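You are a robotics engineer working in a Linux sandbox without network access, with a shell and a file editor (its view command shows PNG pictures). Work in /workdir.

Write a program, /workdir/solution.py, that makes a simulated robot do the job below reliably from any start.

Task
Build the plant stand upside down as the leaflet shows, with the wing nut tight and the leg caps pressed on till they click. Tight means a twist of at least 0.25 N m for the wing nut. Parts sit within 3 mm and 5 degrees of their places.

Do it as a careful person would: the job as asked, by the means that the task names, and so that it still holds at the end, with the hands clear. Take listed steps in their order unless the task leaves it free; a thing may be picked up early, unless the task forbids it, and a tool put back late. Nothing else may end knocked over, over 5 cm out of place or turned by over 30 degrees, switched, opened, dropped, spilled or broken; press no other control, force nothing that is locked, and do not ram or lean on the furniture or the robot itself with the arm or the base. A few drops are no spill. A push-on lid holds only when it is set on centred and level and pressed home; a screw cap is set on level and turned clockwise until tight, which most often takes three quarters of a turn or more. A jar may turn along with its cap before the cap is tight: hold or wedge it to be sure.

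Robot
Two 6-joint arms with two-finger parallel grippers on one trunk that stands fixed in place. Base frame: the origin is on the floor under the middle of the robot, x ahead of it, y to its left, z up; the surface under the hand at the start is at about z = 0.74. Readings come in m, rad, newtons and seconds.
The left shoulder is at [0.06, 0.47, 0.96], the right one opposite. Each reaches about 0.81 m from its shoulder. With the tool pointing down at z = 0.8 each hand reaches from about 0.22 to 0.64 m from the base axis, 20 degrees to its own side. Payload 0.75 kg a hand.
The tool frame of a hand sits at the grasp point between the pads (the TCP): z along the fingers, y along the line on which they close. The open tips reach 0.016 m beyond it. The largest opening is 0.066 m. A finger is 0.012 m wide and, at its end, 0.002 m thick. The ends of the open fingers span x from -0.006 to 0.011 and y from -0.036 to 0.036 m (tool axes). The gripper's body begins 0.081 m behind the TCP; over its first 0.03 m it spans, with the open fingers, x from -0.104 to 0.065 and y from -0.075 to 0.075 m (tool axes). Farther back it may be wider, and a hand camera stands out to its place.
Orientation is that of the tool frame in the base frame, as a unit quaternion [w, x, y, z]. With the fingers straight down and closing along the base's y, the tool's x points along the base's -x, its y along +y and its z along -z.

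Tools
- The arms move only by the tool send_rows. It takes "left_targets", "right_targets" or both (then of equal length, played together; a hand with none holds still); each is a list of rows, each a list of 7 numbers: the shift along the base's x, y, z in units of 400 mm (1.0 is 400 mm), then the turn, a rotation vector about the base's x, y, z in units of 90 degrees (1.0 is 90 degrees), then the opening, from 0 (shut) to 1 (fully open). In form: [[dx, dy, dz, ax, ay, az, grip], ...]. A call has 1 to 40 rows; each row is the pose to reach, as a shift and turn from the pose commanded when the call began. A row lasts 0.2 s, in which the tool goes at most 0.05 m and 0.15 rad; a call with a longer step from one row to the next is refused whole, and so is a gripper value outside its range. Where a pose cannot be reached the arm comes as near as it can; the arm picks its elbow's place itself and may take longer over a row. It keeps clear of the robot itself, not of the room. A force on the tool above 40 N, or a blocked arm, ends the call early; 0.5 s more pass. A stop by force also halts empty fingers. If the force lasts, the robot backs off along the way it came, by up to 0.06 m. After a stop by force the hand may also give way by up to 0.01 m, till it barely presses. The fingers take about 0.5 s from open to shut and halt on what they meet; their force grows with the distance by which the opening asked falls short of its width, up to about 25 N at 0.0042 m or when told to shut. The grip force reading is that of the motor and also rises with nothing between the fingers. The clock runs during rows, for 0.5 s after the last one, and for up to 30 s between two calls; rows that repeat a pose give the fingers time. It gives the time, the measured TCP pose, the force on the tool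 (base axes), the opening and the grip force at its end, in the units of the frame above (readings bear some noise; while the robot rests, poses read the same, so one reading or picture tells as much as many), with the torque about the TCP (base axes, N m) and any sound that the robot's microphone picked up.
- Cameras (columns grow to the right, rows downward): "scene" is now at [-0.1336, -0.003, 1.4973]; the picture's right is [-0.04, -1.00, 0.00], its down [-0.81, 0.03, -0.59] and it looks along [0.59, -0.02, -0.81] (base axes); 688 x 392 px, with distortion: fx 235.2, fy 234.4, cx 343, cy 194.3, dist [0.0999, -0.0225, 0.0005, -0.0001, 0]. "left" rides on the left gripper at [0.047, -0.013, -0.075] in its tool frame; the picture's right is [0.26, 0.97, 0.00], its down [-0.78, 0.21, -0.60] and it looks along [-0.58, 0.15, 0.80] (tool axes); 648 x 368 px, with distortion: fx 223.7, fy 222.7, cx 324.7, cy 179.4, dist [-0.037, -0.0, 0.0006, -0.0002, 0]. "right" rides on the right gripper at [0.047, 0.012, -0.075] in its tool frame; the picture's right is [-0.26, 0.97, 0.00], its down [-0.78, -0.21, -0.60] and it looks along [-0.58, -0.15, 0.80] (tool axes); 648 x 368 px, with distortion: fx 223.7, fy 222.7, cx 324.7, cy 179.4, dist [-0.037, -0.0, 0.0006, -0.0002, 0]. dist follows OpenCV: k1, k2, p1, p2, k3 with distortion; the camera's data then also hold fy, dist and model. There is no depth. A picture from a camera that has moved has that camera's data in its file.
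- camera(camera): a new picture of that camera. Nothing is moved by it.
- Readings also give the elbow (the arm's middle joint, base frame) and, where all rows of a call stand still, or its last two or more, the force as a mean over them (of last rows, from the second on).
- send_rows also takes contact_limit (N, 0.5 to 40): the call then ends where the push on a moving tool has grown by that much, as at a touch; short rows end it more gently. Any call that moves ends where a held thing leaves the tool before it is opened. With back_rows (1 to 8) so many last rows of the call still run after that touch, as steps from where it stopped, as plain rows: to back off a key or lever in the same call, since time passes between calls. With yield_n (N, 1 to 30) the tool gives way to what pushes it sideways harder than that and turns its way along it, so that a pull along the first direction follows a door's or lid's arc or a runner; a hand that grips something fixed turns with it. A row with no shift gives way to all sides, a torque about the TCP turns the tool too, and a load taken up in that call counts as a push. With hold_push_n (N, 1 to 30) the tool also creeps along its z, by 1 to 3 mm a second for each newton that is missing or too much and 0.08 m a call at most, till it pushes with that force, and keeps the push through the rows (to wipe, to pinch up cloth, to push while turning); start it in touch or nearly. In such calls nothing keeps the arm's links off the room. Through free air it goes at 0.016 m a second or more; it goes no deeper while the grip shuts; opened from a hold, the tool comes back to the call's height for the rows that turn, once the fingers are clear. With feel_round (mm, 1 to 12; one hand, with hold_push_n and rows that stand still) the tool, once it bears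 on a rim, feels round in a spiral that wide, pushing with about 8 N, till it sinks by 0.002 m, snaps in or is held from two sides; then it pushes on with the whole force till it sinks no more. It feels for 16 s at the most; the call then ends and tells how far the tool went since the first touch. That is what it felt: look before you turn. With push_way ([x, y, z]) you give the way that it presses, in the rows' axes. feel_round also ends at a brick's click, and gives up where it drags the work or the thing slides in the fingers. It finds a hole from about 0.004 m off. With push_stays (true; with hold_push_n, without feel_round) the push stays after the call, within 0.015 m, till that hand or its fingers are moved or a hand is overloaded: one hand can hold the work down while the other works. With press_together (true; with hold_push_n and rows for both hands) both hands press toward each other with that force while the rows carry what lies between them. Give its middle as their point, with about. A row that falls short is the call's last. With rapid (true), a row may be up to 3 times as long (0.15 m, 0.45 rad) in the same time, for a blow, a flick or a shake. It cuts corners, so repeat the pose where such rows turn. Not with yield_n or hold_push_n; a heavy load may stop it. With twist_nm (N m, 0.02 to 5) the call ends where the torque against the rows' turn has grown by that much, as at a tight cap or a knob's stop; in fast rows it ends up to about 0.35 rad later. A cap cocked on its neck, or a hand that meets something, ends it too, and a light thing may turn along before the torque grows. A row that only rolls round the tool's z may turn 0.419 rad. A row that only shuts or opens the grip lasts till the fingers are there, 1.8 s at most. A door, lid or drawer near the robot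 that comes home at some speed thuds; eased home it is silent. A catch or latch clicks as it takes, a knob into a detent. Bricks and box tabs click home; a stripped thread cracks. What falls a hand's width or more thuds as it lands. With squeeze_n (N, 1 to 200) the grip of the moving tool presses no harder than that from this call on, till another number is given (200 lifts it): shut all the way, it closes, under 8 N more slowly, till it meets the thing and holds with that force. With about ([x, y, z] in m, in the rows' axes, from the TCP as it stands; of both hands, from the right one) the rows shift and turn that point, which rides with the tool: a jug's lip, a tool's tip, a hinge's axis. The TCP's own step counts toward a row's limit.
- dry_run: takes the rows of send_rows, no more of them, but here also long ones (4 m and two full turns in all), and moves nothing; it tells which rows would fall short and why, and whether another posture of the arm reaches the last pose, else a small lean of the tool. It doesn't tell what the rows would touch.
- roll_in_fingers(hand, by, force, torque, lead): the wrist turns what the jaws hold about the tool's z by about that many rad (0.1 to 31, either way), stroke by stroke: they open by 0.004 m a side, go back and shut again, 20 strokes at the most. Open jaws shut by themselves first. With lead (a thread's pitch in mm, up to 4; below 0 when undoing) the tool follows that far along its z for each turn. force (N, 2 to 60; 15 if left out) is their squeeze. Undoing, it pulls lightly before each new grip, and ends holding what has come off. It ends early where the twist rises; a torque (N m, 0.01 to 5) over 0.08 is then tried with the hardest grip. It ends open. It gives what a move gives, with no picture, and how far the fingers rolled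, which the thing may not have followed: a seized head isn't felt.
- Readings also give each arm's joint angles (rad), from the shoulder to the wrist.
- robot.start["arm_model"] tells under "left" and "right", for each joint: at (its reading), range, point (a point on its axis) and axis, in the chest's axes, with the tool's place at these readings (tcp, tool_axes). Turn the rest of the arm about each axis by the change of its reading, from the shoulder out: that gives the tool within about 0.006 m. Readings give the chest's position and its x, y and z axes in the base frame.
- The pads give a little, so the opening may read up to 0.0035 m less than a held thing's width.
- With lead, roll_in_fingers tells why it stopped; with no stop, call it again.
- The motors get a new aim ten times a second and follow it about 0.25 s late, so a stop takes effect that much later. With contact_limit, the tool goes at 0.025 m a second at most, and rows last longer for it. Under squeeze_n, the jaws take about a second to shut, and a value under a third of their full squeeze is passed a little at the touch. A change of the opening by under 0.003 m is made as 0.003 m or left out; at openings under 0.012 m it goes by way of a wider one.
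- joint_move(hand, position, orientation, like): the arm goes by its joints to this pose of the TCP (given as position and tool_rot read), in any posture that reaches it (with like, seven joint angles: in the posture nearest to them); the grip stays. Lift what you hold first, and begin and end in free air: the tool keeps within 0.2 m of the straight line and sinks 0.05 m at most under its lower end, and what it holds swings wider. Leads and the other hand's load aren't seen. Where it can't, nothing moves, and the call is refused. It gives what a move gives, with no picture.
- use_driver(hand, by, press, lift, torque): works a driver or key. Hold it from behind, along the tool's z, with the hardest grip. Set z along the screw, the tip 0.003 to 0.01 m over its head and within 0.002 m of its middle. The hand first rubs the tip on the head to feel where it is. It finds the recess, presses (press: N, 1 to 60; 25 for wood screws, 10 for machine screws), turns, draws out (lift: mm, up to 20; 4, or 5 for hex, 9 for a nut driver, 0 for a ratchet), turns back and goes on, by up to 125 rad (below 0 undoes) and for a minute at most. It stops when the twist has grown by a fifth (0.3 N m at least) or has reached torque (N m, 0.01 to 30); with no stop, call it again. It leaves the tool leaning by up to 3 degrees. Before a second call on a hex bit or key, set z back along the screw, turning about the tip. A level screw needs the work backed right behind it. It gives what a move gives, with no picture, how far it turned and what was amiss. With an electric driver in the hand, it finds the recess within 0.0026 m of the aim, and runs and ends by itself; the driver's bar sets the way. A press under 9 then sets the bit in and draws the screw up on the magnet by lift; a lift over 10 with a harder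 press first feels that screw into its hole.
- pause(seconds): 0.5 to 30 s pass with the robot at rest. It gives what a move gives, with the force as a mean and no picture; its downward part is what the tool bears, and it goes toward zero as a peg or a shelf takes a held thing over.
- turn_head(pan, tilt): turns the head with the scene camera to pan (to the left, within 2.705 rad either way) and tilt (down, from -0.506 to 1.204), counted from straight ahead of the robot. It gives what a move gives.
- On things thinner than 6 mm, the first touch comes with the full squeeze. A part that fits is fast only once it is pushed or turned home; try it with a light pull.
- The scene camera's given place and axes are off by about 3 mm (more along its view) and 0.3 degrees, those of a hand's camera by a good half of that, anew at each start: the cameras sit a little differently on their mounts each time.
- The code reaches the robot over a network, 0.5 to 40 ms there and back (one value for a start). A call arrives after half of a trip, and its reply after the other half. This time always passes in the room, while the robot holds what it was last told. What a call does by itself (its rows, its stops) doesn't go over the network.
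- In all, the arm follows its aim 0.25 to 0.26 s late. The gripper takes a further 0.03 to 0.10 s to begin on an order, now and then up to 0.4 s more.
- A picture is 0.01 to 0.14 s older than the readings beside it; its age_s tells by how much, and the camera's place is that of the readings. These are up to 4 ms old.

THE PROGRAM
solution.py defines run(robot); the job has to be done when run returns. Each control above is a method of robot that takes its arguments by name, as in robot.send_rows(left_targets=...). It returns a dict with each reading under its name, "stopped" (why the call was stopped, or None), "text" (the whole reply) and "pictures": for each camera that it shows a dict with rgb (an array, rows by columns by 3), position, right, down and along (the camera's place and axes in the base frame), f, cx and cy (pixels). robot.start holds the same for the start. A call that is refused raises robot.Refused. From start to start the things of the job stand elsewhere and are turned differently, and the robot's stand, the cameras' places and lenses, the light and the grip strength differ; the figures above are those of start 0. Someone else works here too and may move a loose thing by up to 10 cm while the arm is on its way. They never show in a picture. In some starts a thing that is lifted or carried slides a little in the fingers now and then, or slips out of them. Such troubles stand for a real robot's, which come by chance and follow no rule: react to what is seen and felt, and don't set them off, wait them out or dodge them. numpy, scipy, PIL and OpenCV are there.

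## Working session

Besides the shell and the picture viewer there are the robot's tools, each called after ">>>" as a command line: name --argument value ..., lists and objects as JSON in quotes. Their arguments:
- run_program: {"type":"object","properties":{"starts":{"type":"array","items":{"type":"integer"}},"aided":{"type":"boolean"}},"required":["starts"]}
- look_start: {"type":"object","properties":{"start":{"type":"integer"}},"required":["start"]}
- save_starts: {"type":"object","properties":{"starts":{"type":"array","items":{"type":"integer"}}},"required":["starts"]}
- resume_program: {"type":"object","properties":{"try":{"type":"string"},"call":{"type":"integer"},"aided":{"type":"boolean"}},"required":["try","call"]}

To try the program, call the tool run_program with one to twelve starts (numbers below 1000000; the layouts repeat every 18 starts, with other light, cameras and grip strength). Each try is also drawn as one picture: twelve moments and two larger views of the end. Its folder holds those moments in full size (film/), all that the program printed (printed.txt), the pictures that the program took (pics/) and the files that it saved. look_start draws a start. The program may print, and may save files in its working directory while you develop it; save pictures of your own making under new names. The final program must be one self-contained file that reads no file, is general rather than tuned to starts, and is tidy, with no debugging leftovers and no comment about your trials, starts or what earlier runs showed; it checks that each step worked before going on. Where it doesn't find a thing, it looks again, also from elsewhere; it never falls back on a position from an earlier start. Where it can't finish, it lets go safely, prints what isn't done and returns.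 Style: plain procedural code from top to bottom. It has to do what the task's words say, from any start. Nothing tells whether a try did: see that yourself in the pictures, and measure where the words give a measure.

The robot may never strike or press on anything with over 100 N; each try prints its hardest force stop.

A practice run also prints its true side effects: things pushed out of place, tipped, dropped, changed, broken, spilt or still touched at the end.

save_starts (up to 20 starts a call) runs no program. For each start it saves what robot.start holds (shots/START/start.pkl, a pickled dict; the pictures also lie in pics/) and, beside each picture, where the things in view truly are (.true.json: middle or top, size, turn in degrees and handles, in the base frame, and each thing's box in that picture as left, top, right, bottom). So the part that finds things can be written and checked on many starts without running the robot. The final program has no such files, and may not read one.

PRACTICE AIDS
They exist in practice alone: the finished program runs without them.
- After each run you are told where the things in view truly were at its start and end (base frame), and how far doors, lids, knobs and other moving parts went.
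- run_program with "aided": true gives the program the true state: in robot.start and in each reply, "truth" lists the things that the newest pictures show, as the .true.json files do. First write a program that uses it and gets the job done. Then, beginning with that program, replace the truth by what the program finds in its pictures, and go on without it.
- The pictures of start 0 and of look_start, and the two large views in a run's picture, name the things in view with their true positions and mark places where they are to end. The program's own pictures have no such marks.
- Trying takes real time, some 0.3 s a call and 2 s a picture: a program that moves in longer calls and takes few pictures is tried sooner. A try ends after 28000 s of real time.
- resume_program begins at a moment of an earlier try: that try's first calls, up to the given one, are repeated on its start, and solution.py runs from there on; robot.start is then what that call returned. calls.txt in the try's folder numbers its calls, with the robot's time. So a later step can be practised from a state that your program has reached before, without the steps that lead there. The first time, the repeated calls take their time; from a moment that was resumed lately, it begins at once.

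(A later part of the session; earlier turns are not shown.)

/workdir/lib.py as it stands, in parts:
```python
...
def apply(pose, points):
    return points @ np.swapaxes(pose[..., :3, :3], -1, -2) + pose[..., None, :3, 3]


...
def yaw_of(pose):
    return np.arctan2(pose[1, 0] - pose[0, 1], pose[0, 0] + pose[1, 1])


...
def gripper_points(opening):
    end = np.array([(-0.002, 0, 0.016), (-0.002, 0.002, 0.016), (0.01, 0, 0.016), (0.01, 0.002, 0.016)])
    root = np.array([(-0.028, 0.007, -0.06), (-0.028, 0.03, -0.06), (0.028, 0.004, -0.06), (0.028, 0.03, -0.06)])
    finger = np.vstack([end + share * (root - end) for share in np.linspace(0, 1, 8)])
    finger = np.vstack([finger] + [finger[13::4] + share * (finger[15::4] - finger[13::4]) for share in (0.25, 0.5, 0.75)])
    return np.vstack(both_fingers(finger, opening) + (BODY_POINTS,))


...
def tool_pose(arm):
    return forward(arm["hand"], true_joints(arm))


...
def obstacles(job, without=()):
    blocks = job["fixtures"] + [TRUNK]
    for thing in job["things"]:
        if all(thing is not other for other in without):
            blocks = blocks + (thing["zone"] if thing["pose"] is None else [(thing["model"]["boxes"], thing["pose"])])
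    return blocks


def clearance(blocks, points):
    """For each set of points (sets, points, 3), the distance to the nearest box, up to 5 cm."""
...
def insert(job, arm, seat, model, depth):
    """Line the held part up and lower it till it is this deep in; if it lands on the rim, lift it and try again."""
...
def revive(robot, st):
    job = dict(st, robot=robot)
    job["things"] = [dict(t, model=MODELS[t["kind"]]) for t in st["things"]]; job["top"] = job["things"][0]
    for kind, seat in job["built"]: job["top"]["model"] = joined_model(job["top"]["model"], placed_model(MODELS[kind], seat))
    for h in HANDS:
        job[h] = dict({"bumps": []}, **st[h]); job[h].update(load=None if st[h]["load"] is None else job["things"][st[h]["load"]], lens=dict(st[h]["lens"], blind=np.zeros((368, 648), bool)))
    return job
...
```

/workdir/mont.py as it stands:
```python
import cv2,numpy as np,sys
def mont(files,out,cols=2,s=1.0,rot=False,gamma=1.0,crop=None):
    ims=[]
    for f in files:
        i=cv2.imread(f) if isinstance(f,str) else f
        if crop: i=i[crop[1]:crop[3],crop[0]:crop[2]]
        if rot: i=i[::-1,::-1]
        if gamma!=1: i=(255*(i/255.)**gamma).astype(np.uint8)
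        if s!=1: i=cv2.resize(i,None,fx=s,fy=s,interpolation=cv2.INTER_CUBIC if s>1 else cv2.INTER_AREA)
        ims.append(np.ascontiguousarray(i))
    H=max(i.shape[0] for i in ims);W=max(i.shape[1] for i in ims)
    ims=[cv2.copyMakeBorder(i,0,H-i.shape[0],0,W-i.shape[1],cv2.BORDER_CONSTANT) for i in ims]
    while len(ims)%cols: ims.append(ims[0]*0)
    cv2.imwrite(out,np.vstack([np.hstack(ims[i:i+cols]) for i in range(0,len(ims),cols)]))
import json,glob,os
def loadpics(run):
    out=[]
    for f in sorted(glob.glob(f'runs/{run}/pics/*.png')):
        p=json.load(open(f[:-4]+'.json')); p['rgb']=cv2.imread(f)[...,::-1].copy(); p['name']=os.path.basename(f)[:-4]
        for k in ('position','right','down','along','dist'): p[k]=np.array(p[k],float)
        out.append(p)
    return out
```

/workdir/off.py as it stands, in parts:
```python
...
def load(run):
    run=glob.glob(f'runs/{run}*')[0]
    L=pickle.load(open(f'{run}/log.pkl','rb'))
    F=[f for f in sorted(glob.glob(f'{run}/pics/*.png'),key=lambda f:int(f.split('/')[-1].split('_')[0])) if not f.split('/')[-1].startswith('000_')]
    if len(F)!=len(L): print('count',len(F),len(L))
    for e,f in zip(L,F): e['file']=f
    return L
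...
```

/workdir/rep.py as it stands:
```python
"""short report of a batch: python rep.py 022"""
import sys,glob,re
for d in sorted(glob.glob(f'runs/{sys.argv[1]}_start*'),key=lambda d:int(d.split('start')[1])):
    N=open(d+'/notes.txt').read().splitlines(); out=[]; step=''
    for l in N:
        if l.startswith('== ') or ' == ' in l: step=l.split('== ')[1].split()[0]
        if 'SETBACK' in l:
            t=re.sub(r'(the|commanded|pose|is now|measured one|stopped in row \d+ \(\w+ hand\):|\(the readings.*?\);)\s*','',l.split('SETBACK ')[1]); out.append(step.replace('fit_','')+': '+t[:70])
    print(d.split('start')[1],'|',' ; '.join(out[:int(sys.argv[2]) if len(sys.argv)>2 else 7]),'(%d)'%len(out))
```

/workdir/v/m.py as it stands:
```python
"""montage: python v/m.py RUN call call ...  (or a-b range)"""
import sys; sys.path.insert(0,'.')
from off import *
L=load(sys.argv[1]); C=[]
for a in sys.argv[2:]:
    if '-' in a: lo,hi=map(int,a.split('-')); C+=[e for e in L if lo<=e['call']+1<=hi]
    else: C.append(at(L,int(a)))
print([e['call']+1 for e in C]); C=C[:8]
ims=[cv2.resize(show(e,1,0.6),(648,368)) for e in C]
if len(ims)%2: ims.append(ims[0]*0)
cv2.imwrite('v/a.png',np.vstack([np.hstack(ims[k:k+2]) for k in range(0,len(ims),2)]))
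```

>>> run_program --starts '[72,77,78,79,86,87,89,92,93,94,98,99]' --aided true

```text
start 72: the program ran to its end; ended at 1235 s after 629 calls; force stops 0; side effects: none; picture: runs/027_start72/film.png
truly, at the start (base frame, m): oak top middle [0.486, -0.124, 0.764], turned 17.0 degrees; short gold leg middle [0.348, 0.148, 0.8], turned -111.0 degrees; short gold leg middle [0.325, -0.562, 0.8], turned 140.0 degrees; short gold leg middle [0.499, -0.385, 0.8], turned -90.0 degrees; short gold leg middle [0.495, 0.159, 0.8], turned -159.0 degrees; clamp disc middle [0.326, 0.296, 0.748], turned 9.0 degrees; leg cap middle [0.295, -0.368, 0.75], turned -114.0 degrees; leg cap middle [0.266, -0.261, 0.75], turned -3.0 degrees; leg cap middle [0.315, -0.306, 0.75], turned 44.0 degrees; leg cap middle [0.626, -0.364, 0.75], turned 89.0 degrees; wing nut middle [0.502, 0.375, 0.753], turned -33.0 degrees
truly, at the end (base frame, m): oak top middle [0.355, -0.014, 0.764], turned 3.0 degrees; short gold leg middle [0.409, 0.046, 0.82], turned -176.0 degrees; short gold leg middle [0.415, -0.068, 0.82], turned 93.0 degrees; short gold leg middle [0.302, -0.074, 0.82], turned 3.0 degrees; short gold leg middle [0.294, 0.039, 0.82], turned -87.0 degrees; clamp disc middle [0.355, -0.015, 0.771], turned -29.0 degrees; leg cap middle [0.457, -0.105, 0.876], turned -87.0 degrees; leg cap middle [0.446, 0.088, 0.876], turned 3.0 degrees; leg cap middle [0.252, 0.077, 0.876], turned 3.0 degrees; leg cap middle [0.264, -0.116, 0.876], turned 93.0 degrees; wing nut middle [0.355, -0.014, 0.791], turned 146.0 degrees; stop pin middle [0.32, 0.89, 0.77], turned -90.0 degrees; stop pin middle [0.37, 0.89, 0.77], turned -90.0 degrees; stop pin middle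 [0.42, 0.89, 0.77], turned -90.0 degrees; stop pin middle [0.32, 0.94, 0.77], turned -90.0 degrees; pin holder middle [0.37, 0.915, 0.751], turned -90.0 degrees
The stand is built.
1 setbacks

start 77: the program ran to its end; ended at 1204 s after 646 calls; force stops 0; side effects: none; picture: runs/027_start77/film.png
truly, at the start (base frame, m): oak top middle [0.41, 0.075, 0.764], turned -90.0 degrees; short gold leg middle [0.34, 0.26, 0.8], turned -87.0 degrees; short gold leg middle [0.335, -0.165, 0.8], turned -16.0 degrees; short gold leg middle [0.491, -0.155, 0.8], turned 92.0 degrees; short gold leg middle [0.515, 0.294, 0.8], turned 113.0 degrees; clamp disc middle [0.365, 0.561, 0.748], turned -106.0 degrees; leg cap middle [0.558, -0.327, 0.75], turned 116.0 degrees; leg cap middle [0.37, -0.303, 0.75], turned 82.0 degrees; leg cap middle [0.33, -0.259, 0.75], turned -170.0 degrees; leg cap middle [0.315, -0.394, 0.75], turned 27.0 degrees; wing nut middle [0.247, 0.464, 0.753], turned -98.0 degrees; leaflet middle [0.703, 0.037, 0.873], turned -91.0 degrees
truly, at the end (base frame, m): oak top middle [0.36, 0.024, 0.764], turned -90.0 degrees; short gold leg middle [0.418, 0.081, 0.82], turned 180.0 degrees; short gold leg middle [0.418, -0.033, 0.82], turned 90.0 degrees; short gold leg middle [0.302, -0.033, 0.82], turned 0.0 degrees; short gold leg middle [0.304, 0.081, 0.82], turned -90.0 degrees; clamp disc middle [0.361, 0.024, 0.771], turned -174.0 degrees; leg cap middle [0.262, -0.073, 0.876], turned 180.0 degrees; leg cap middle [0.458, 0.12, 0.876], turned 180.0 degrees; leg cap middle [0.264, 0.122, 0.876], turned 179.0 degrees; leg cap middle [0.458, -0.073, 0.876], turned 0.0 degrees; wing nut middle [0.36, 0.024,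 0.791], turned -29.0 degrees
The stand is built.
1 setbacks

start 78: the program ran to its end; ended at 1115 s after 580 calls; force stops 0; side effects: none; picture: runs/027_start78/film.png
truly, at the start (base frame, m): oak top middle [0.39, 0.008, 0.764], turned -90.0 degrees; short gold leg middle [0.28, 0.255, 0.8], turned -73.0 degrees; short gold leg middle [0.468, -0.33, 0.8], turned -94.0 degrees; short gold leg middle [0.31, -0.211, 0.8], turned 86.0 degrees; short gold leg middle [0.451, 0.251, 0.8], turned -6.0 degrees; clamp disc middle [0.246, 0.493, 0.748], turned 127.0 degrees; leg cap middle [0.267, -0.369, 0.75], turned 103.0 degrees; leg cap middle [0.218, 0.023, 0.75], turned -28.0 degrees; leg cap middle [0.457, -0.192, 0.75], turned 78.0 degrees; leg cap middle [0.403, -0.431, 0.75], turned -77.0 degrees; wing nut middle [0.395, 0.372, 0.753], turned 44.0 degrees; leaflet middle [0.691, -0.081, 0.873], turned -92.0 degrees
truly, at the end (base frame, m): oak top middle [0.361, 0.0, 0.764], turned -89.0 degrees; short gold leg middle [0.418, 0.057, 0.82], turned -179.0 degrees; short gold leg middle [0.306, -0.056, 0.82], turned 0.0 degrees; short gold leg middle [0.419, -0.056, 0.82], turned 90.0 degrees; short gold leg middle [0.304, 0.057, 0.82], turned -90.0 degrees; clamp disc middle [0.361, 0.001, 0.771], turned 84.0 degrees; leg cap middle [0.46, -0.096, 0.876], turned 91.0 degrees; leg cap middle [0.458, 0.098, 0.876], turned 1.0 degrees; leg cap middle [0.264, 0.097, 0.876], turned 91.0 degrees; leg cap middle [0.266, -0.097, 0.876], turned 0.0 degrees; wing nut middle [0.361, 0.0, 0.791], turned 156.0 degrees
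The stand is built.
0 setbacks

start 79: the program ran to its end; ended at 1343 s after 703 calls; force stops 0; side effects: none; picture: runs/027_start79/film.png
truly, at the start (base frame, m): oak top middle [0.449, 0.046, 0.764], turned -35.0 degrees; short gold leg middle [0.322, 0.329, 0.8], turned -180.0 degrees; short gold leg middle [0.437, -0.227, 0.8], turned 112.0 degrees; short gold leg middle [0.595, -0.377, 0.8], turned -133.0 degrees; short gold leg middle [0.589, 0.457, 0.8], turned 48.0 degrees; clamp disc middle [0.368, 0.46, 0.748], turned 174.0 degrees; leg cap middle [0.532, -0.163, 0.75], turned 40.0 degrees; leg cap middle [0.632, -0.171, 0.75], turned 24.0 degrees; leg cap middle [0.289, -0.492, 0.75], turned -129.0 degrees; wing nut middle [0.489, 0.246, 0.753], turned -7.0 degrees
truly, at the end (base frame, m): oak top middle [0.361, 0.011, 0.764], turned -5.0 degrees; short gold leg middle [0.423, 0.064, 0.82], turned 175.0 degrees; short gold leg middle [0.413, -0.051, 0.82], turned 85.0 degrees; short gold leg middle [0.3, -0.04, 0.82], turned -5.0 degrees; short gold leg middle [0.31, 0.072, 0.82], turned -95.0 degrees; clamp disc middle [0.362, 0.011, 0.771], turned 124.0 degrees; leg cap middle [0.466, 0.1, 0.876], turned 84.0 degrees; leg cap middle [0.274, 0.115, 0.876], turned -4.0 degrees; leg cap middle [0.449, -0.094, 0.876], turned -6.0 degrees; leg cap middle [0.257, -0.077, 0.876], turned 85.0 degrees; wing nut middle [0.361, 0.011, 0.791], turned 134.0 degrees
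The stand is built.
0 setbacks

start 86: the program ran to its end; ended at 1389 s after 757 calls; force stops 0; side effects: none; picture: runs/027_start86/film.png
truly, at the start (base frame, m): oak top middle [0.496, -0.085, 0.764], turned -2.0 degrees; short gold leg middle [0.33, 0.131, 0.8], turned -110.0 degrees; short gold leg middle [0.347, -0.418, 0.8], turned 106.0 degrees; short gold leg middle [0.569, -0.315, 0.8], turned -20.0 degrees; short gold leg middle [0.541, 0.238, 0.8], turned -171.0 degrees; clamp disc middle [0.331, 0.385, 0.748], turned 58.0 degrees; leg cap middle [0.55, -0.43, 0.75], turned -140.0 degrees; leg cap middle [0.322, -0.186, 0.75], turned -52.0 degrees; leg cap middle [0.457, -0.458, 0.75], turned 22.0 degrees; leg cap middle [0.458, -0.358, 0.75], turned 64.0 degrees; wing nut middle [0.332, 0.246, 0.753], turned 72.0 degrees
truly, at the end (base frame, m): oak top middle [0.372, 0.015, 0.764], turned -3.0 degrees; short gold leg middle [0.431, 0.068, 0.82], turned 177.0 degrees; short gold leg middle [0.425, -0.045, 0.82], turned 87.0 degrees; short gold leg middle [0.312, -0.04, 0.82], turned -3.0 degrees; short gold leg middle [0.318, 0.074, 0.82], turned -93.0 degrees; clamp disc middle [0.372, 0.015, 0.771], turned 33.0 degrees; leg cap middle [0.27, -0.078, 0.876], turned -93.0 degrees; leg cap middle [0.28, 0.116, 0.876], turned -3.0 degrees; leg cap middle [0.464, -0.087, 0.876], turned -3.0 degrees; leg cap middle [0.473, 0.106, 0.876], turned 178.0 degrees; wing nut middle [0.372, 0.015, 0.791], turned -38.0 degrees; stop pin middle [0.32, 0.94, 0.77], turned -90.0 degrees; stop pin middle [0.37, 0.94, 0.77], turned -90.0 degrees; stop pin middle [0.42, 0.94, 0.77], turned -90.0 degrees
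The stand is built.
1 setbacks

start 87: the program ran to its end; ended at 1347 s after 677 calls; force stops 0; side effects: none; picture: runs/027_start87/film.png
truly, at the start (base frame, m): oak top middle [0.462, 0.034, 0.764], turned -85.0 degrees; short gold leg middle [0.378, 0.299, 0.8], turned 146.0 degrees; short gold leg middle [0.443, -0.236, 0.8], turned 147.0 degrees; short gold leg middle [0.602, -0.216, 0.8], turned 98.0 degrees; short gold leg middle [0.561, 0.241, 0.8], turned 167.0 degrees; clamp disc middle [0.462, 0.5, 0.748], turned 120.0 degrees; leg cap middle [0.452, -0.394, 0.75], turned 121.0 degrees; leg cap middle [0.331, -0.129, 0.75], turned -9.0 degrees; leg cap middle [0.556, -0.435, 0.75], turned 70.0 degrees; leg cap middle [0.553, -0.131, 0.75], turned -3.0 degrees; wing nut middle [0.626, 0.351, 0.753], turned -12.0 degrees
truly, at the end (base frame, m): oak top middle [0.387, -0.007, 0.764], turned -86.0 degrees; short gold leg middle [0.439, 0.055, 0.82], turned -176.0 degrees; short gold leg middle [0.448, -0.06, 0.82], turned 94.0 degrees; short gold leg middle [0.335, -0.067, 0.82], turned 4.0 degrees; short gold leg middle [0.325, 0.045, 0.82], turned -85.0 degrees; clamp disc middle [0.387, -0.008, 0.771], turned 58.0 degrees; leg cap middle [0.491, -0.097, 0.876], turned 94.0 degrees; leg cap middle [0.476, 0.098, 0.876], turned -176.0 degrees; leg cap middle [0.298, -0.11, 0.876], turned -177.0 degrees; leg cap middle [0.282, 0.082, 0.876], turned 5.0 degrees; wing nut middle [0.387, -0.007, 0.791], turned 172.0 degrees
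The stand is built.
3 setbacks

start 89: the program ran to its end; ended at 1452 s after 759 calls; force stops 0; side effects: none; picture: runs/027_start89/film.png
truly, at the start (base frame, m): oak top middle [0.407, -0.125, 0.764], turned -79.0 degrees; short gold leg middle [0.399, 0.099, 0.8], turned 27.0 degrees; short gold leg middle [0.577, -0.495, 0.8], turned -3.0 degrees; short gold leg middle [0.387, -0.551, 0.8], turned 147.0 degrees; short gold leg middle [0.552, 0.126, 0.8], turned 122.0 degrees; clamp disc middle [0.431, 0.308, 0.748], turned -135.0 degrees; leg cap middle [0.257, -0.493, 0.75], turned 14.0 degrees; leg cap middle [0.38, -0.341, 0.75], turned 153.0 degrees; leg cap middle [0.412, -0.398, 0.75], turned -52.0 degrees; leg cap middle [0.591, -0.237, 0.75], turned -17.0 degrees; wing nut middle [0.663, 0.243, 0.753], turned -9.0 degrees
truly, at the end (base frame, m): oak top middle [0.363, -0.009, 0.764], turned -84.0 degrees; short gold leg middle [0.413, 0.054, 0.82], turned -173.0 degrees; short gold leg middle [0.312, -0.072, 0.82], turned 6.0 degrees; short gold leg middle [0.426, -0.059, 0.82], turned 97.0 degrees; short gold leg middle [0.3, 0.041, 0.82], turned -84.0 degrees; clamp disc middle [0.363, -0.008, 0.771], turned -175.0 degrees; leg cap middle [0.471, -0.094, 0.876], turned 7.0 degrees; leg cap middle [0.448, 0.099, 0.876], turned -174.0 degrees; leg cap middle [0.277, -0.116, 0.876], turned 6.0 degrees; leg cap middle [0.256, 0.077, 0.876], turned 6.0 degrees; wing nut middle [0.363, -0.009, 0.791], turned -148.0 degrees; stop pin middle [0.32, 0.84, 0.77], turned -90.0 degrees; stop pin middle [0.37, 0.84, 0.77], turned -90.0 degrees; stop pin middle [0.42, 0.84, 0.77], turned -90.0 degrees; stop pin middle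 [0.32, 0.89, 0.77], turned -90.0 degrees; pin holder middle [0.37, 0.865, 0.751], turned -90.0 degrees
The stand is built.
2 setbacks

start 92: the program ran to its end; ended at 1824 s after 924 calls; force stops 1, the hardest at 43 N; side effects: none; picture: runs/027_start92/film.png
truly, at the start (base frame, m): oak top middle [0.533, -0.041, 0.764], turned -87.0 degrees; short gold leg middle [0.468, 0.184, 0.8], turned -40.0 degrees; short gold leg middle [0.6, -0.415, 0.8], turned -84.0 degrees; short gold leg middle [0.494, -0.232, 0.8], turned -86.0 degrees; short gold leg middle [0.659, 0.263, 0.8], turned 30.0 degrees; clamp disc middle [0.471, 0.399, 0.748], turned -49.0 degrees; leg cap middle [0.531, -0.554, 0.75], turned 26.0 degrees; leg cap middle [0.408, -0.386, 0.75], turned -124.0 degrees; leg cap middle [0.375, -0.237, 0.75], turned -146.0 degrees; leg cap middle [0.594, -0.201, 0.75], turned 165.0 degrees; wing nut middle [0.642, 0.449, 0.753], turned 118.0 degrees
truly, at the end (base frame, m): oak top middle [0.434, 0.033, 0.764], turned -87.0 degrees; short gold leg middle [0.488, 0.093, 0.82], turned -177.0 degrees; short gold leg middle [0.494, -0.021, 0.82], turned 94.0 degrees; short gold leg middle [0.381, -0.027, 0.82], turned 3.0 degrees; short gold leg middle [0.374, 0.086, 0.82], turned -87.0 degrees; clamp disc middle [0.433, 0.033, 0.771], turned -88.0 degrees; leg cap middle [0.343, -0.069, 0.876], turned 93.0 degrees; leg cap middle [0.536, -0.059, 0.876], turned 4.0 degrees; leg cap middle [0.332, 0.124, 0.876], turned -177.0 degrees; leg cap middle [0.525, 0.135, 0.876], turned -177.0 degrees; wing nut middle [0.434, 0.033, 0.791], turned 0.0 degrees; stop pin middle [0.42, 0.94, 0.77], turned -90.0 degrees
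The stand is built.
9 setbacks

start 93: the program ran to its end; ended at 1637 s after 892 calls; force stops 0; side effects: none; picture: runs/027_start93/film.png
truly, at the start (base frame, m): oak top middle [0.479, -0.057, 0.764], turned -9.0 degrees; short gold leg middle [0.395, 0.19, 0.8], turned -162.0 degrees; short gold leg middle [0.411, -0.323, 0.8], turned 91.0 degrees; short gold leg middle [0.612, -0.35, 0.8], turned 96.0 degrees; short gold leg middle [0.544, 0.24, 0.8], turned -74.0 degrees; clamp disc middle [0.365, 0.326, 0.748], turned -5.0 degrees; leg cap middle [0.552, -0.472, 0.75], turned -105.0 degrees; leg cap middle [0.567, -0.241, 0.75], turned -141.0 degrees; leg cap middle [0.39, -0.445, 0.75], turned 80.0 degrees; leg cap middle [0.439, -0.404, 0.75], turned -156.0 degrees; wing nut middle [0.717, 0.327, 0.753], turned -14.0 degrees
truly, at the end (base frame, m): oak top middle [0.397, 0.03, 0.764], turned -10.0 degrees; short gold leg middle [0.463, 0.076, 0.82], turned 170.0 degrees; short gold leg middle [0.444, -0.037, 0.82], turned 80.0 degrees; short gold leg middle [0.332, -0.017, 0.82], turned -10.0 degrees; short gold leg middle [0.351, 0.095, 0.82], turned -100.0 degrees; clamp disc middle [0.397, 0.03, 0.771], turned -40.0 degrees; leg cap middle [0.286, -0.05, 0.876], turned -11.0 degrees; leg cap middle [0.51, 0.109, 0.876], turned 80.0 degrees; leg cap middle [0.477, -0.083, 0.876], turned -10.0 degrees; leg cap middle [0.318, 0.141, 0.876], turned -100.0 degrees; wing nut middle [0.397, 0.03, 0.791], turned 150.0 degrees; stop pin middle [0.37, 0.89, 0.77], turned -90.0 degrees; stop pin middle [0.42, 0.89, 0.77], turned -90.0 degrees; stop pin middle [0.47, 0.89, 0.77], turned -90.0 degrees; stop pin middle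 [0.37, 0.94, 0.77], turned -90.0 degrees; pin holder middle [0.42, 0.915, 0.751], turned -90.0 degrees
The stand is built.
1 setbacks

start 94: the program ran to its end; ended at 1214 s after 608 calls; force stops 0; side effects: none; picture: runs/027_start94/film.png
truly, at the start (base frame, m): oak top middle [0.472, -0.12, 0.764], turned -176.0 degrees; short gold leg middle [0.452, 0.123, 0.8], turned 69.0 degrees; short gold leg middle [0.379, -0.534, 0.8], turned -146.0 degrees; short gold leg middle [0.459, -0.352, 0.8], turned 9.0 degrees; short gold leg middle [0.606, 0.108, 0.8], turned -51.0 degrees; clamp disc middle [0.446, 0.305, 0.748], turned 112.0 degrees; leg cap middle [0.561, -0.356, 0.75], turned -160.0 degrees; leg cap middle [0.314, -0.207, 0.75], turned -95.0 degrees; leg cap middle [0.545, -0.469, 0.75], turned -144.0 degrees; leg cap middle [0.315, -0.061, 0.75], turned -174.0 degrees; wing nut middle [0.601, 0.28, 0.753], turned -119.0 degrees
truly, at the end (base frame, m): oak top middle [0.372, -0.015, 0.764], turned -175.0 degrees; short gold leg middle [0.424, 0.046, 0.82], turned -175.0 degrees; short gold leg middle [0.434, -0.067, 0.82], turned 95.0 degrees; short gold leg middle [0.32, -0.077, 0.82], turned 5.0 degrees; short gold leg middle [0.311, 0.037, 0.82], turned -85.0 degrees; clamp disc middle [0.371, -0.015, 0.771], turned 72.0 degrees; leg cap middle [0.284, -0.12, 0.876], turned -86.0 degrees; leg cap middle [0.268, 0.073, 0.876], turned -85.0 degrees; leg cap middle [0.477, -0.104, 0.876], turned -175.0 degrees; leg cap middle [0.46, 0.09, 0.876], turned -175.0 degrees; wing nut middle [0.372, -0.015, 0.791], turned 49.0 degrees; stop pin middle [0.37, 0.89, 0.77], turned -90.0 degrees; stop pin middle [0.42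, 0.89, 0.77], turned -90.0 degrees; stop pin middle [0.47, 0.89, 0.77], turned -90.0 degrees; stop pin middle [0.37, 0.94, 0.77], turned -90.0 degrees; pin holder middle [0.42, 0.915, 0.751], turned -90.0 degrees
The stand is built.
1 setbacks

start 98: the program ran to its end; ended at 1275 s after 677 calls; force stops 0; side effects: none; picture: runs/027_start98/film.png
truly, at the start (base frame, m): oak top middle [0.4, 0.033, 0.764], turned -86.0 degrees; short gold leg middle [0.37, 0.254, 0.8], turned 33.0 degrees; short gold leg middle [0.414, -0.216, 0.8], turned -101.0 degrees; short gold leg middle [0.572, -0.235, 0.8], turned 123.0 degrees; short gold leg middle [0.528, 0.258, 0.8], turned -126.0 degrees; clamp disc middle [0.377, 0.47, 0.748], turned -121.0 degrees; leg cap middle [0.301, -0.179, 0.75], turned 169.0 degrees; leg cap middle [0.328, -0.321, 0.75], turned -158.0 degrees; leg cap middle [0.423, -0.348, 0.75], turned 67.0 degrees; leg cap middle [0.302, -0.46, 0.75], turned -63.0 degrees; wing nut middle [0.509, 0.378, 0.753], turned -30.0 degrees; leaflet middle [0.758, 0.002, 0.873], turned -92.0 degrees
truly, at the end (base frame, m): oak top middle [0.372, -0.009, 0.764], turned -85.0 degrees; short gold leg middle [0.424, 0.053, 0.82], turned -175.0 degrees; short gold leg middle [0.433, -0.061, 0.82], turned 95.0 degrees; short gold leg middle [0.319, -0.071, 0.82], turned 5.0 degrees; short gold leg middle [0.31, 0.043, 0.82], turned -85.0 degrees; clamp disc middle [0.371, -0.008, 0.771], turned 176.0 degrees; leg cap middle [0.461, 0.096, 0.876], turned -175.0 degrees; leg cap middle [0.267, 0.08, 0.876], turned -175.0 degrees; leg cap middle [0.283, -0.114, 0.876], turned -176.0 degrees; leg cap middle [0.476, -0.098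, 0.876], turned -86.0 degrees; wing nut middle [0.372, -0.009, 0.791], turned 142.0 degrees
The stand is built.
0 setbacks

start 99: the program ran to its end; ended at 1274 s after 684 calls; force stops 0; side effects: none; picture: runs/027_start99/film.png
truly, at the start (base frame, m): oak top middle [0.451, -0.098, 0.764], turned -94.0 degrees; short gold leg middle [0.328, 0.13, 0.8], turned -148.0 degrees; short gold leg middle [0.313, -0.325, 0.8], turned -144.0 degrees; short gold leg middle [0.518, -0.378, 0.8], turned 164.0 degrees; short gold leg middle [0.511, 0.128, 0.8], turned 11.0 degrees; clamp disc middle [0.337, 0.39, 0.748], turned -99.0 degrees; leg cap middle [0.399, -0.435, 0.75], turned 133.0 degrees; leg cap middle [0.46, -0.506, 0.75], turned 82.0 degrees; leg cap middle [0.417, -0.371, 0.75], turned -78.0 degrees; leg cap middle [0.28, -0.485, 0.75], turned -58.0 degrees; wing nut middle [0.516, 0.228, 0.753], turned 117.0 degrees; leaflet middle [0.721, -0.117, 0.873], turned -93.0 degrees
truly, at the end (base frame, m): oak top middle [0.366, 0.008, 0.764], turned -94.0 degrees; short gold leg middle [0.427, 0.061, 0.82], turned 176.0 degrees; short gold leg middle [0.419, -0.053, 0.82], turned 86.0 degrees; short gold leg middle [0.306, -0.045, 0.82], turned -4.0 degrees; short gold leg middle [0.314, 0.069, 0.82], turned -94.0 degrees; clamp disc middle [0.366, 0.008, 0.771], turned -147.0 degrees; leg cap middle [0.276, 0.112, 0.876], turned 176.0 degrees; leg cap middle [0.263, -0.082, 0.876], turned 176.0 degrees; leg cap middle [0.47, 0.098, 0.876], turned -5.0 degrees; leg cap middle [0.456, -0.096, 0.876], turned -4.0 degrees; wing nut middle [0.366, 0.008, 0.791], turned -30.0 degrees; stop pin middle [0.27, 0.89, 0.77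], turned -90.0 degrees; stop pin middle [0.32, 0.89, 0.77], turned -90.0 degrees; stop pin middle [0.37, 0.89, 0.77], turned -90.0 degrees; pin holder middle [0.32, 0.915, 0.751], turned -90.0 degrees; stop pin middle [0.27, 0.94, 0.77], turned -90.0 degrees
The stand is built.
0 setbacks
```

```bash
cd /workdir && cp -r src old/src_027 && python rep.py 027 | cut -c1-200
```

```text
72 | nut: left arm was stopped: held thing left tool; call 371 (1)
77 | cap: cap is not where it was call 542 (1)
78 |  (0)
79 |  (0)
86 | share_caps: cap needs anor grasp call 145 (1)
87 | nut: left arm was stopped: held thing left tool; call 362 ; nut: nut is not where it was call 368 ; nut: left arm fell short of its goal call 480 (3)
89 | share_caps: cap needs anor grasp call 199 ; leg: left arm was stopped: held thing left tool; call 256 (2)
92 | place_top: leg is not where it was call 57 ; share_caps: right arm was stopped: force on tool passed its limit at 43 N call 135 ; leg: leg cannot be lined up with its place call 445 ; leg: re is 
93 | cap: cap does not go on call 706 (1)
94 | cap: cap is not where it was call 483 (1)
98 |  (0)
99 |  (0)
```

View /workdir/runs/027_start92/film.png

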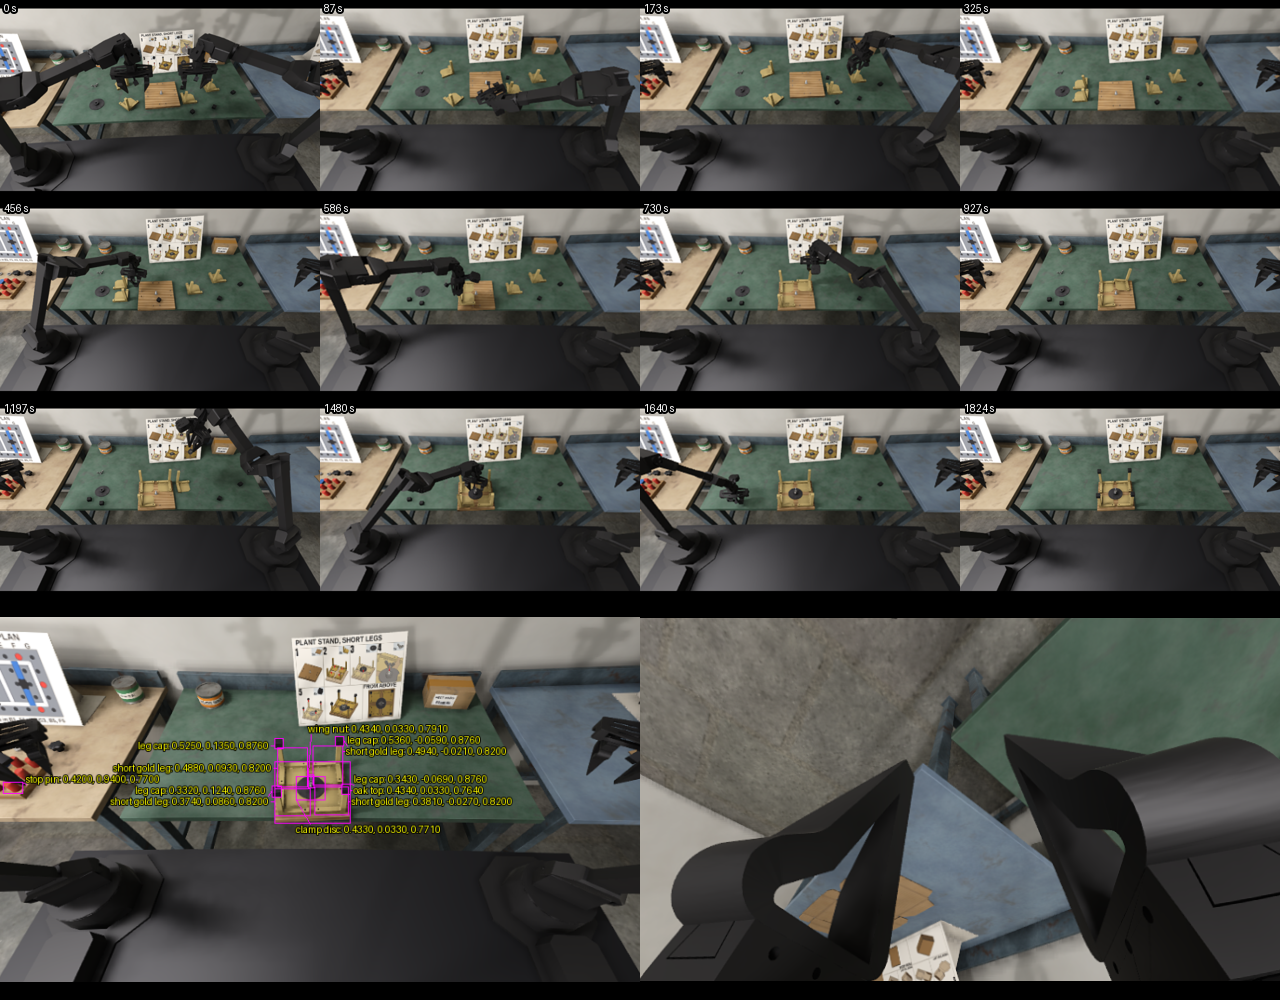

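```bash
cd /workdir && awk '/== share_caps/{p=1} /== fit_disc/{p=0} p' runs/027_start92/notes.txt | cut -c1-190 | head -150
```

```text
== share_caps call 120 t 11
 relocate right cap to [0.376 0.01  0.76 ]
TEXT stopped in row 6 (right hand): the force on the tool passed its limit at 43 N (the readings are from after the stop); the commanded pose is now the measured one
SETBACK the right arm was stopped: stopped in row 6 (right hand): the force on the tool passed its limit at 43 N (the readings are from after the stop); the commanded pose is now the measure
== share_caps call 135 t 11
 relocate right cap to [0.376 0.01  0.76 ]
 took right cap [ 0.372 -0.237  0.74 ] lean 0.0 op 0.022 [-0.5  0.1 -0.7] call 141
 relocate right cap to [0.415 0.085 0.76 ]
 took right cap [ 0.593 -0.2    0.74 ] lean 0.45 op 0.022 [ 0.8 -0.2  0.1] call 166
 relocate left cap to [0.372 0.372 0.74 ]
 took left cap [0.421 0.084 0.76 ] lean 0.0 op 0.022 [-0.3 -0.6 -0.5] call 196
 relocate left cap to [0.4   0.456 0.74 ]
 took left cap [0.382 0.007 0.76 ] lean 0.0 op 0.0222 [ 0.4  0.4 -0.9] call 221
== fit_leg call 237 t 18
 took left leg [0.396 0.221 0.74 ] lean 0.15 op 0.0156 [-0.3 -0.2 -0.8] call 246
 bring left leg cost 2.3 torque 9.0 r 0.573
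  aligned 1 [-0.1 -0.3  0.3  5.   4.1  2.5] call 255
  sink 0:12.6 0:7.0
  in [ 0.5 -0.4  8.1 -1.   7.1  1.7]
  sink 0:6.7 0:5.5 0:4.4 3:2.1 0:2.2 3:1.8 6:1.7
 inspect leg 160 0.98 [-0.2 -0.6  0.1  0.4  0.9  2.2] call 269
== fit_leg call 269 t 19
 took left leg [0.507 0.237 0.74 ] lean 0.0 op 0.0156 [ 0.5 -0.   0.6] call 274
 bring left leg cost 0.86 torque 7.2 r 0.451
  aligned 4 [-0.6 -0.3  0.4 -1.5  2.1 -1.7] call 299
  sink 0:13.4 0:10.7 0:7.0
  in [-0.3 -0.6  5.6 -4.2  5.5 -0.1]
  sink 0:1.7 0:1.6 3:1.6 6:1.6
 inspect leg 228 0.88 [ 0.9  0.6  0.6 22.3  1.6 13.8] call 311
== fit_leg call 311 t 20
 took right leg [ 0.448 -0.196  0.74 ] lean 0.3 op 0.0156 [0.8 0.3 0.7] call 318
 bring right leg cost 4.03 torque 9.7 r 0.625
  hold leg 109 0.86 [  -0.5  -13.9   -0.6 -132.9   -2.5   -2.2]
  hold leg 125 0.87 [  1.1  -5.7   0.3 -52.6 -10.    3.3]
  aligned 7 [ -0.2   0.4  -2.8 -48.8 -64.1   2.2] call 374
  sink 0:10.8 0:10.1 3:5.0
  in [ -1.4   0.7   5.2 -51.7 -37.1  -1.6]
SETBACK the leg cannot be lined up with its place call 445
== fit_leg call 445 t 25
tight way right -0.75
SETBACK there is no free way for the right arm call 448
== fit_leg call 448 t 25
  sink 0:44.1 3:33.9 0:32.0 0:37.3 3:43.5 6:33.4 0:32.0 0:35.7 3:33.2 0:38.2 3:37.0 6:30.0 0:34.4 3:34.0 6:36.6
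 relocate right leg to [ 0.543 -0.12   0.74 ]
  see leg 83 0.54 [ -8.5  -2.9  10.4 -88.1 130.7 -10.7]
  found leg [ 0.54  -0.041  0.761] 3 tilt 0.2 167 0.66
SETBACK the leg is not where it was call 472
== fit_leg call 472 t 31
 relocate right leg to [ 0.445 -0.14   0.74 ]
  see leg 88 0.41 [ 2.8  0.7  3.7 24.2  1.6 68.1]
SETBACK the leg is not where it was call 475
== fit_leg call 475 t 32
  found leg [ 0.525 -0.045  0.776] -15 tilt 0.19 185 0.67
 relocate right leg to [ 0.402 -0.144  0.74 ]
  see leg 77 0.41 [ 17.7   1.6 -11.3 -12.2 -33.4 349. ]
SETBACK the leg is not where it was call 481
== fit_leg call 481 t 35
  found leg [ 0.526 -0.045  0.775] -15 tilt 0.19 184 0.66
 relocate right leg to [ 0.421 -0.166  0.74 ]
  see leg 87 0.37 [ 16.9   3.4   2.9 -21.6  54.7 345.4]
SETBACK the leg is not where it was call 487
== fit_leg call 487 t 39
  found leg [ 0.524 -0.015  0.787] -57 tilt 0.14 138 0.7
 relocate right leg to [ 0.523 -0.138  0.74 ]
  see leg 126 0.47 [ 32.1  -5.9  -3.6 137.1  60.6 531.8]
  found leg [ 0.543 -0.041  0.762] 97 tilt 0.2 141 0.77
SETBACK the leg is not where it was call 512
== fit_leg call 512 t 59
 relocate right leg to [ 0.544 -0.12   0.74 ]
 took right leg [ 0.542 -0.041  0.763] lean 0.37 op 0.0158 [-0.1 -0.6 -0.7] call 517
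 relocate right leg to [ 0.472 -0.408  0.74 ]
 took right leg [ 0.553 -0.381  0.74 ] lean 0.0 op 0.0156 [-0.5  0.4  0.2] call 539
 took right leg [ 0.472 -0.407  0.74 ] lean 0.3 op 0.0156 [-0.1 -0.1 -0.4] call 555
 bring right leg cost 4.03 torque 9.7 r 0.624
  hold leg 97 0.87 [ -0.5  -5.   -1.9 -51.9   2.7  -4.3]
  aligned 3 [ -0.4   0.3  -1.4   4.7 -10.    0.5] call 579
  sink 0:10.8 0:4.9
  in [-0.7 -0.1  3.3 -6.3 -0.1 -2.3]
  sink 0:2.3 3:-0.6
 inspect leg 191 0.91 [ -0.4   0.1   0.5  22.4 -12.7  13. ] call 588
== fit_leg call 588 t 62
 drag right leg to [ 0.46  -0.148  0.74 ]
 took right leg [ 0.544 -0.121  0.74 ] lean 0.15 op 0.0156 [0.6 0.5 1.3] call 600
  slid 1 1.1 steps 5 lag [-0.8  3.  -4.2 -0.7  5.6  3.8] [ 0.6  0.5 -7.8]
 took right leg [ 0.46 -0.15  0.74] lean 0.0 op 0.0156 [-0.3 -0.1  1.4] call 617
 bring right leg cost 0.68 torque 7.9 r 0.49
  aligned 1 [-0.5 -0.1  0.7 -1.6  6.2 -1.2] call 626
  sink 0:15.2 0:12.5 0:10.3 0:7.0
  in [-0.7  0.6  6.5 -5.  -4.6 -1.3]
  sink 0:2.8 0:0.3
 inspect leg 192 0.83 [-0.1  0.1 -0.2 -0.8 -2.9 -4.3] call 637
```

```bash
cd /workdir && for d in runs/027_* runs/022_*; do s=${d##*start}; echo -n "L$((s%18)) $s: "; grep "bring .* leg" $d/notes.txt | awk '{printf "%s %s/%s  ", substr($2,1,1), $7, $9}'; grep "  aligned" $d/notes.txt | head -4 | awk '{printf " a%s",$2}'; echo; done | sort -V; grep "slid" runs/027_start92/notes.txt runs/027_start72/notes.txt runs/027_start93/notes.txt | cut -c1-170; sed -n 1,40p runs/027_start92/notes.txt | cut -c1-150 | grep -v "calib\|found"
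```

```text
L0 72: l 8.4/0.544  l 7.4/0.438  r 8.5/0.548  r 6.6/0.418   a4 a1 a2 a2
L0 72: l 8.5/0.548  l 7.5/0.44  r 8.5/0.547  r 6.5/0.415   a3 a1 a3 a1
L1 73: l 8.4/0.551  l 6.7/0.424  r 8.5/0.546  r 8.5/0.545  r 6.9/0.437   a1 a5 a1 a2
L2 92: l 9.0/0.573  l 7.2/0.451  r 9.7/0.625  r 9.7/0.624  r 7.9/0.49   a1 a4 a7 a3
L3 75: l 8.5/0.562  l 6.4/0.405  r 8.9/0.569  r 7.5/0.472   a1 a2 a1 a3
L3 93: l 9.1/0.58  l 6.5/0.413  r 8.9/0.573  r 7.6/0.478   a4 a2 a1 a1
L4 76: l 8.6/0.553  l 7.3/0.457  r 8.5/0.549  r 6.7/0.425   a1 a2 a1 a1
L4 94: l 8.5/0.549  l 7.3/0.457  r 8.5/0.548  r 6.7/0.425   a3 a1 a1 a1
L5 77: l 8.2/0.53  l 6.5/0.406  r 8.7/0.561  r 7.2/0.451   a2 a1 a1 a1
L5 77: l 8.3/0.536  l 6.8/0.405  l 6.4/0.407  r 8.8/0.559  r 7.9/0.452  r 7.0/0.446   a1 a4 a1 a3
L6 78: l 8.5/0.559  l 6.9/0.438  r 9.0/0.577  r 7.1/0.448   a2 a1 a3 a1
L6 78: l 8.7/0.547  l 6.8/0.429  r 8.6/0.552  r 6.7/0.425   a1 a1 a1 a2
L7 79: 
L7 79: l 8.4/0.543  l 6.5/0.415  r 8.4/0.545  r 7.0/0.441   a2 a3 a1 a3
L8 80: l 8.4/0.543  l 6.9/0.439  r 8.6/0.551  r 6.6/0.42   a3 a2 a3 a1
L8 98: l 8.4/0.543  l 7.0/0.444  r 8.6/0.554  r 6.7/0.423   a3 a1 a4 a1
L9 81: l 8.6/0.556  l 6.6/0.419  r 8.5/0.545  r 7.0/0.44   a1 a2 a1 a3
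L9 99: l 8.6/0.554  l 6.6/0.418  r 8.5/0.548  r 7.0/0.44   a2 a3 a3 a2
L10 82: l 8.6/0.569  l 6.5/0.411  r 8.7/0.563  r 7.2/0.484   a1 a2 a3 a1
L11 83: l 8.4/0.539  l 6.8/0.429  r 8.4/0.542  r 6.5/0.415   a2 a1 a1 a1
L12 84: l 8.5/0.564  l 5.9/0.41  r 8.9/0.569  r 7.8/0.48   a1 a3 a1 a1
L14 86: l 8.5/0.547  l 6.5/0.414  r 8.5/0.544  r 7.1/0.448   a3 a1 a4 a1
L15 87: l 8.6/0.552  l 7.1/0.449  r 8.7/0.559  r 6.8/0.429   a1 a1 a1 a2
L17 89: l 8.3/0.533  l 8.3/0.533  l 7.0/0.445  r 8.6/0.55  r 6.6/0.419   a2 a2 a2 a2
runs/027_start92/notes.txt:  slid 1 3.1 steps 7 lag [ 1.  -1.9 -8.3  0.5  2.5  0.3] [2.7 3.3 0.4]
runs/027_start92/notes.txt:  slid 1 3.6 steps 8 lag [-2.6 11.1  4.2  1.5 -1.2 -5.2] [-3.4  1.  -2.7]
runs/027_start92/notes.txt:  slid 1 1.1 steps 5 lag [-0.8  3.  -4.2 -0.7  5.6  3.8] [ 0.6  0.5 -7.8]
runs/027_start72/notes.txt:  slid 1 2.3 steps 10 lag [  2.7 -14.6   2.4  -0.7  -4.8   5. ] [ 2.6  4.  -5.6]
runs/027_start93/notes.txt:  slid 1 0.5 steps 9 lag [ -0.7 -12.  -12.8  -0.1   5.9  -1.8] [5.  6.4 0.3]
runs/027_start93/notes.txt:  slid 1 0.5 steps 6 lag [ 2.3  6.8  3.6 -2.1  0.2 -4.5] [3.8 0.1 0.6]
mount 1.0
mount 0.99
== get_bearings call 3 t 0
== place_top call 54 t 8
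site [0.43 0.03] 2 0.624 now inf ['leg']
 relocate left leg to [0.423 0.221 0.74 ]
  see leg 46 0.25 [-24.4 -15.5   0.1   4.4 -28.9  -8.1]
SETBACK the leg is not where it was call 57
== place_top call 57 t 9
site [0.43 0.03] 2 0.624 now inf ['leg']
 relocate left leg to [0.394 0.222 0.74 ]
 took left leg [0.354 0.172 0.74 ] lean 0.0 op 0.0156 [-0.4  0.  -0.6] call 65
site [0.43 0.03] 2 0.624 now inf []
 took right top [ 0.531 -0.041  0.76 ] lean 0.3 op 0.009 [-1.7  0.1 -2. ] call 85
  slid 1 3.1 steps 7 lag [ 1.  -1.9 -8.3  0.5  2.5  0.3] [2.7 3.3 0.4]
== gather_parts call 96 t 10
 drag left leg to [0.509 0.247 0.74 ]
  watch nut 0.44 0.19 125 0.91 [-1.1 -1.8  3.3] call 99
```

```bash
cd /workdir && python v/m.py 027_start92 128 131 134 136 139 140
```

```text
[127, 130, 130, 138, 138, 138]
```

View /workdir/v/a.png

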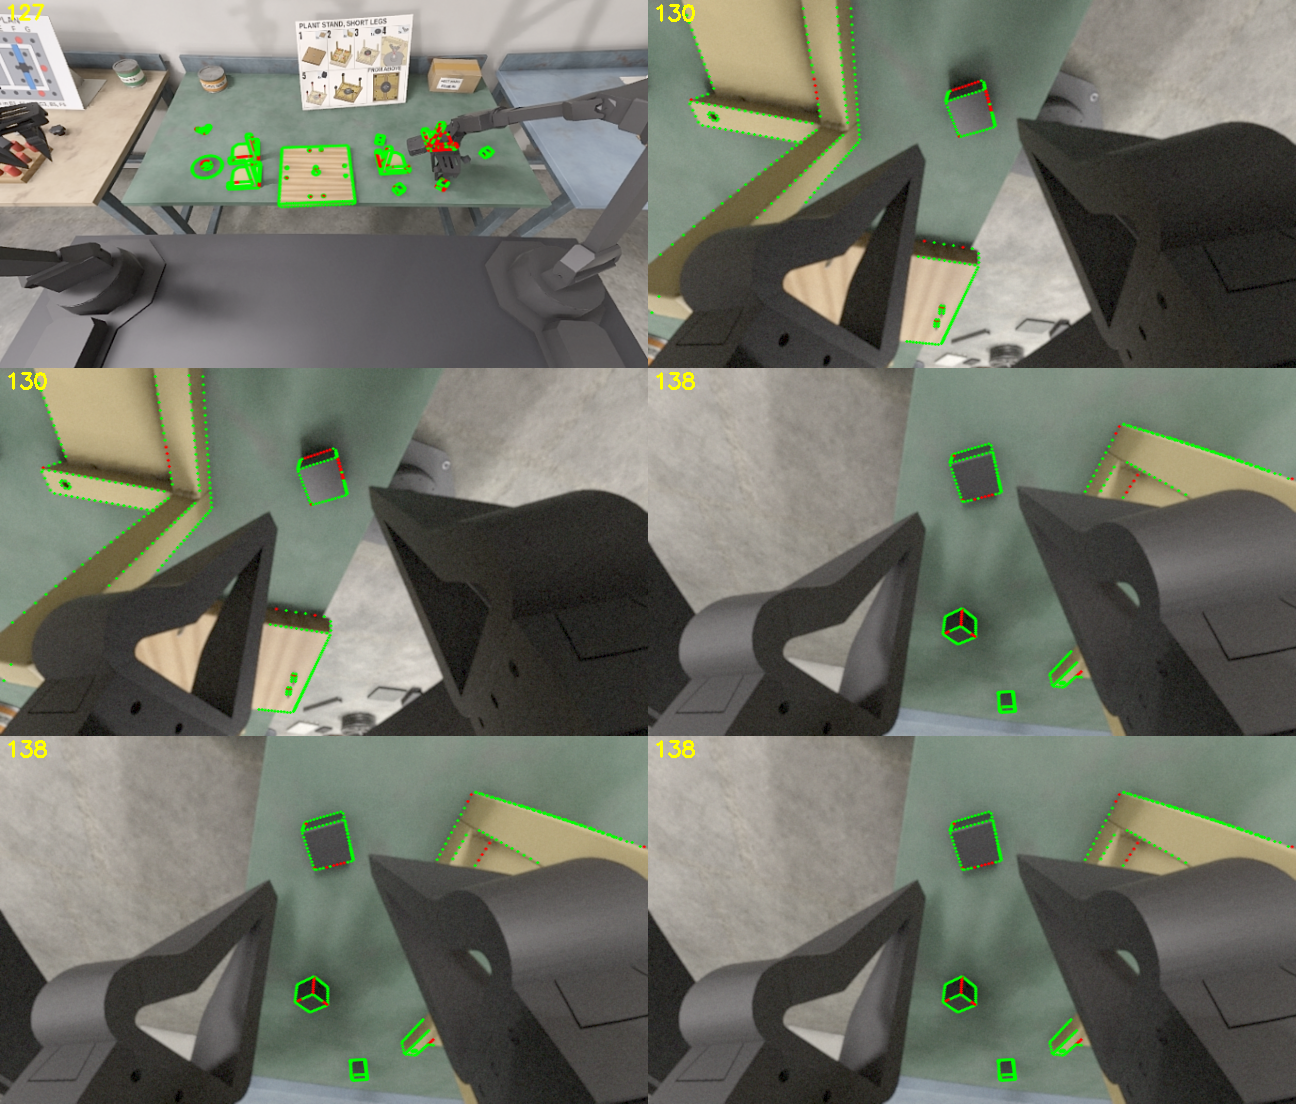

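```bash
cd /workdir && sed -n 122,140p runs/027_start92/calls.txt | tr '\n' ';'; cat > v/q.py <<'E'
import sys; sys.path.insert(0,'/workdir')
from off import *
name,st=pickle.load(open('runs/027_start92/state_0135.pkl','rb'))
job=revive(None,st); arm=job['right']
print(arm['bumps'], arm['joints'], tool_pose(arm), arm['force'], arm['opening'])
for t in job['things']: print(t['kind'], t['pose'][:3,3].round(3), round(np.degrees(yaw_of(t['pose']))))
P=apply(arm['bumps'][0],gripper_points(arm['opening']))
for b in obstacles(job): print(round(clearance([b],P[None])[0],4), end=' ')
E
python v/q.py
```

```text
122 329.9 s send_rows;123 329.9 s camera;124 329.9 s camera;125 333.3 s send_rows;126 333.3 s camera;127 333.4 s camera;128 336.5 s send_rows;129 338.0 s send_rows;130 338.0 s camera;131 340.2 s send_rows;132 341.9 s send_rows;133 343.7 s send_rows;134 345.2 s send_rows;135 345.9 s joint_move;136 354.9 s send_rows;137 356.7 s send_rows;138 356.7 s camera;139 359.1 s send_rows;140 360.6 s send_rows;[array([[ 0.5718, -0.8187,  0.0521,  0.3759],
       [-0.8204, -0.5706,  0.0385, -0.224 ],
       [-0.0018, -0.0648, -0.9979,  0.7835],
       [ 0.    ,  0.    ,  0.    ,  1.    ]])] [ 0.6733  0.4543  1.9483 -0.0262  0.6561 -1.508 ] [[ 0.5708 -0.8194  0.0522  0.3758]
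 [-0.8211 -0.5696  0.0382 -0.224 ]
 [-0.0016 -0.0647 -0.9979  0.7835]
 [ 0.      0.      0.      1.    ]] [-2.2 -0.3  3.4] 0.045
top [0.433 0.028 0.76 ] 3
leg [0.396 0.22  0.74 ] 4
leg [ 0.452 -0.201  0.74 ] -86
leg [0.507 0.237 0.74 ] 8
leg [ 0.557 -0.387  0.74 ] -84
disc [0.473 0.396 0.74 ] 0
nut [0.649 0.445 0.74 ] -62
cap [ 0.592 -0.2    0.74 ] -17
cap [ 0.405 -0.386  0.74 ] -34
cap [ 0.372 -0.237  0.74 ] 34
cap [ 0.527 -0.557  0.74 ] 25
0.05 0.05 0.05 0.05 0.05 0.05 0.05 0.05 0.05 0.05 0.05 0.05 0.05 0.05 0.05 0.05 0.05 0.05 0.05 0.05 0.05 0.05 0.05 0.05 0.0092 0.05 0.05 0.05 0.05 0.05 0.05 0.0054 0.05 
```

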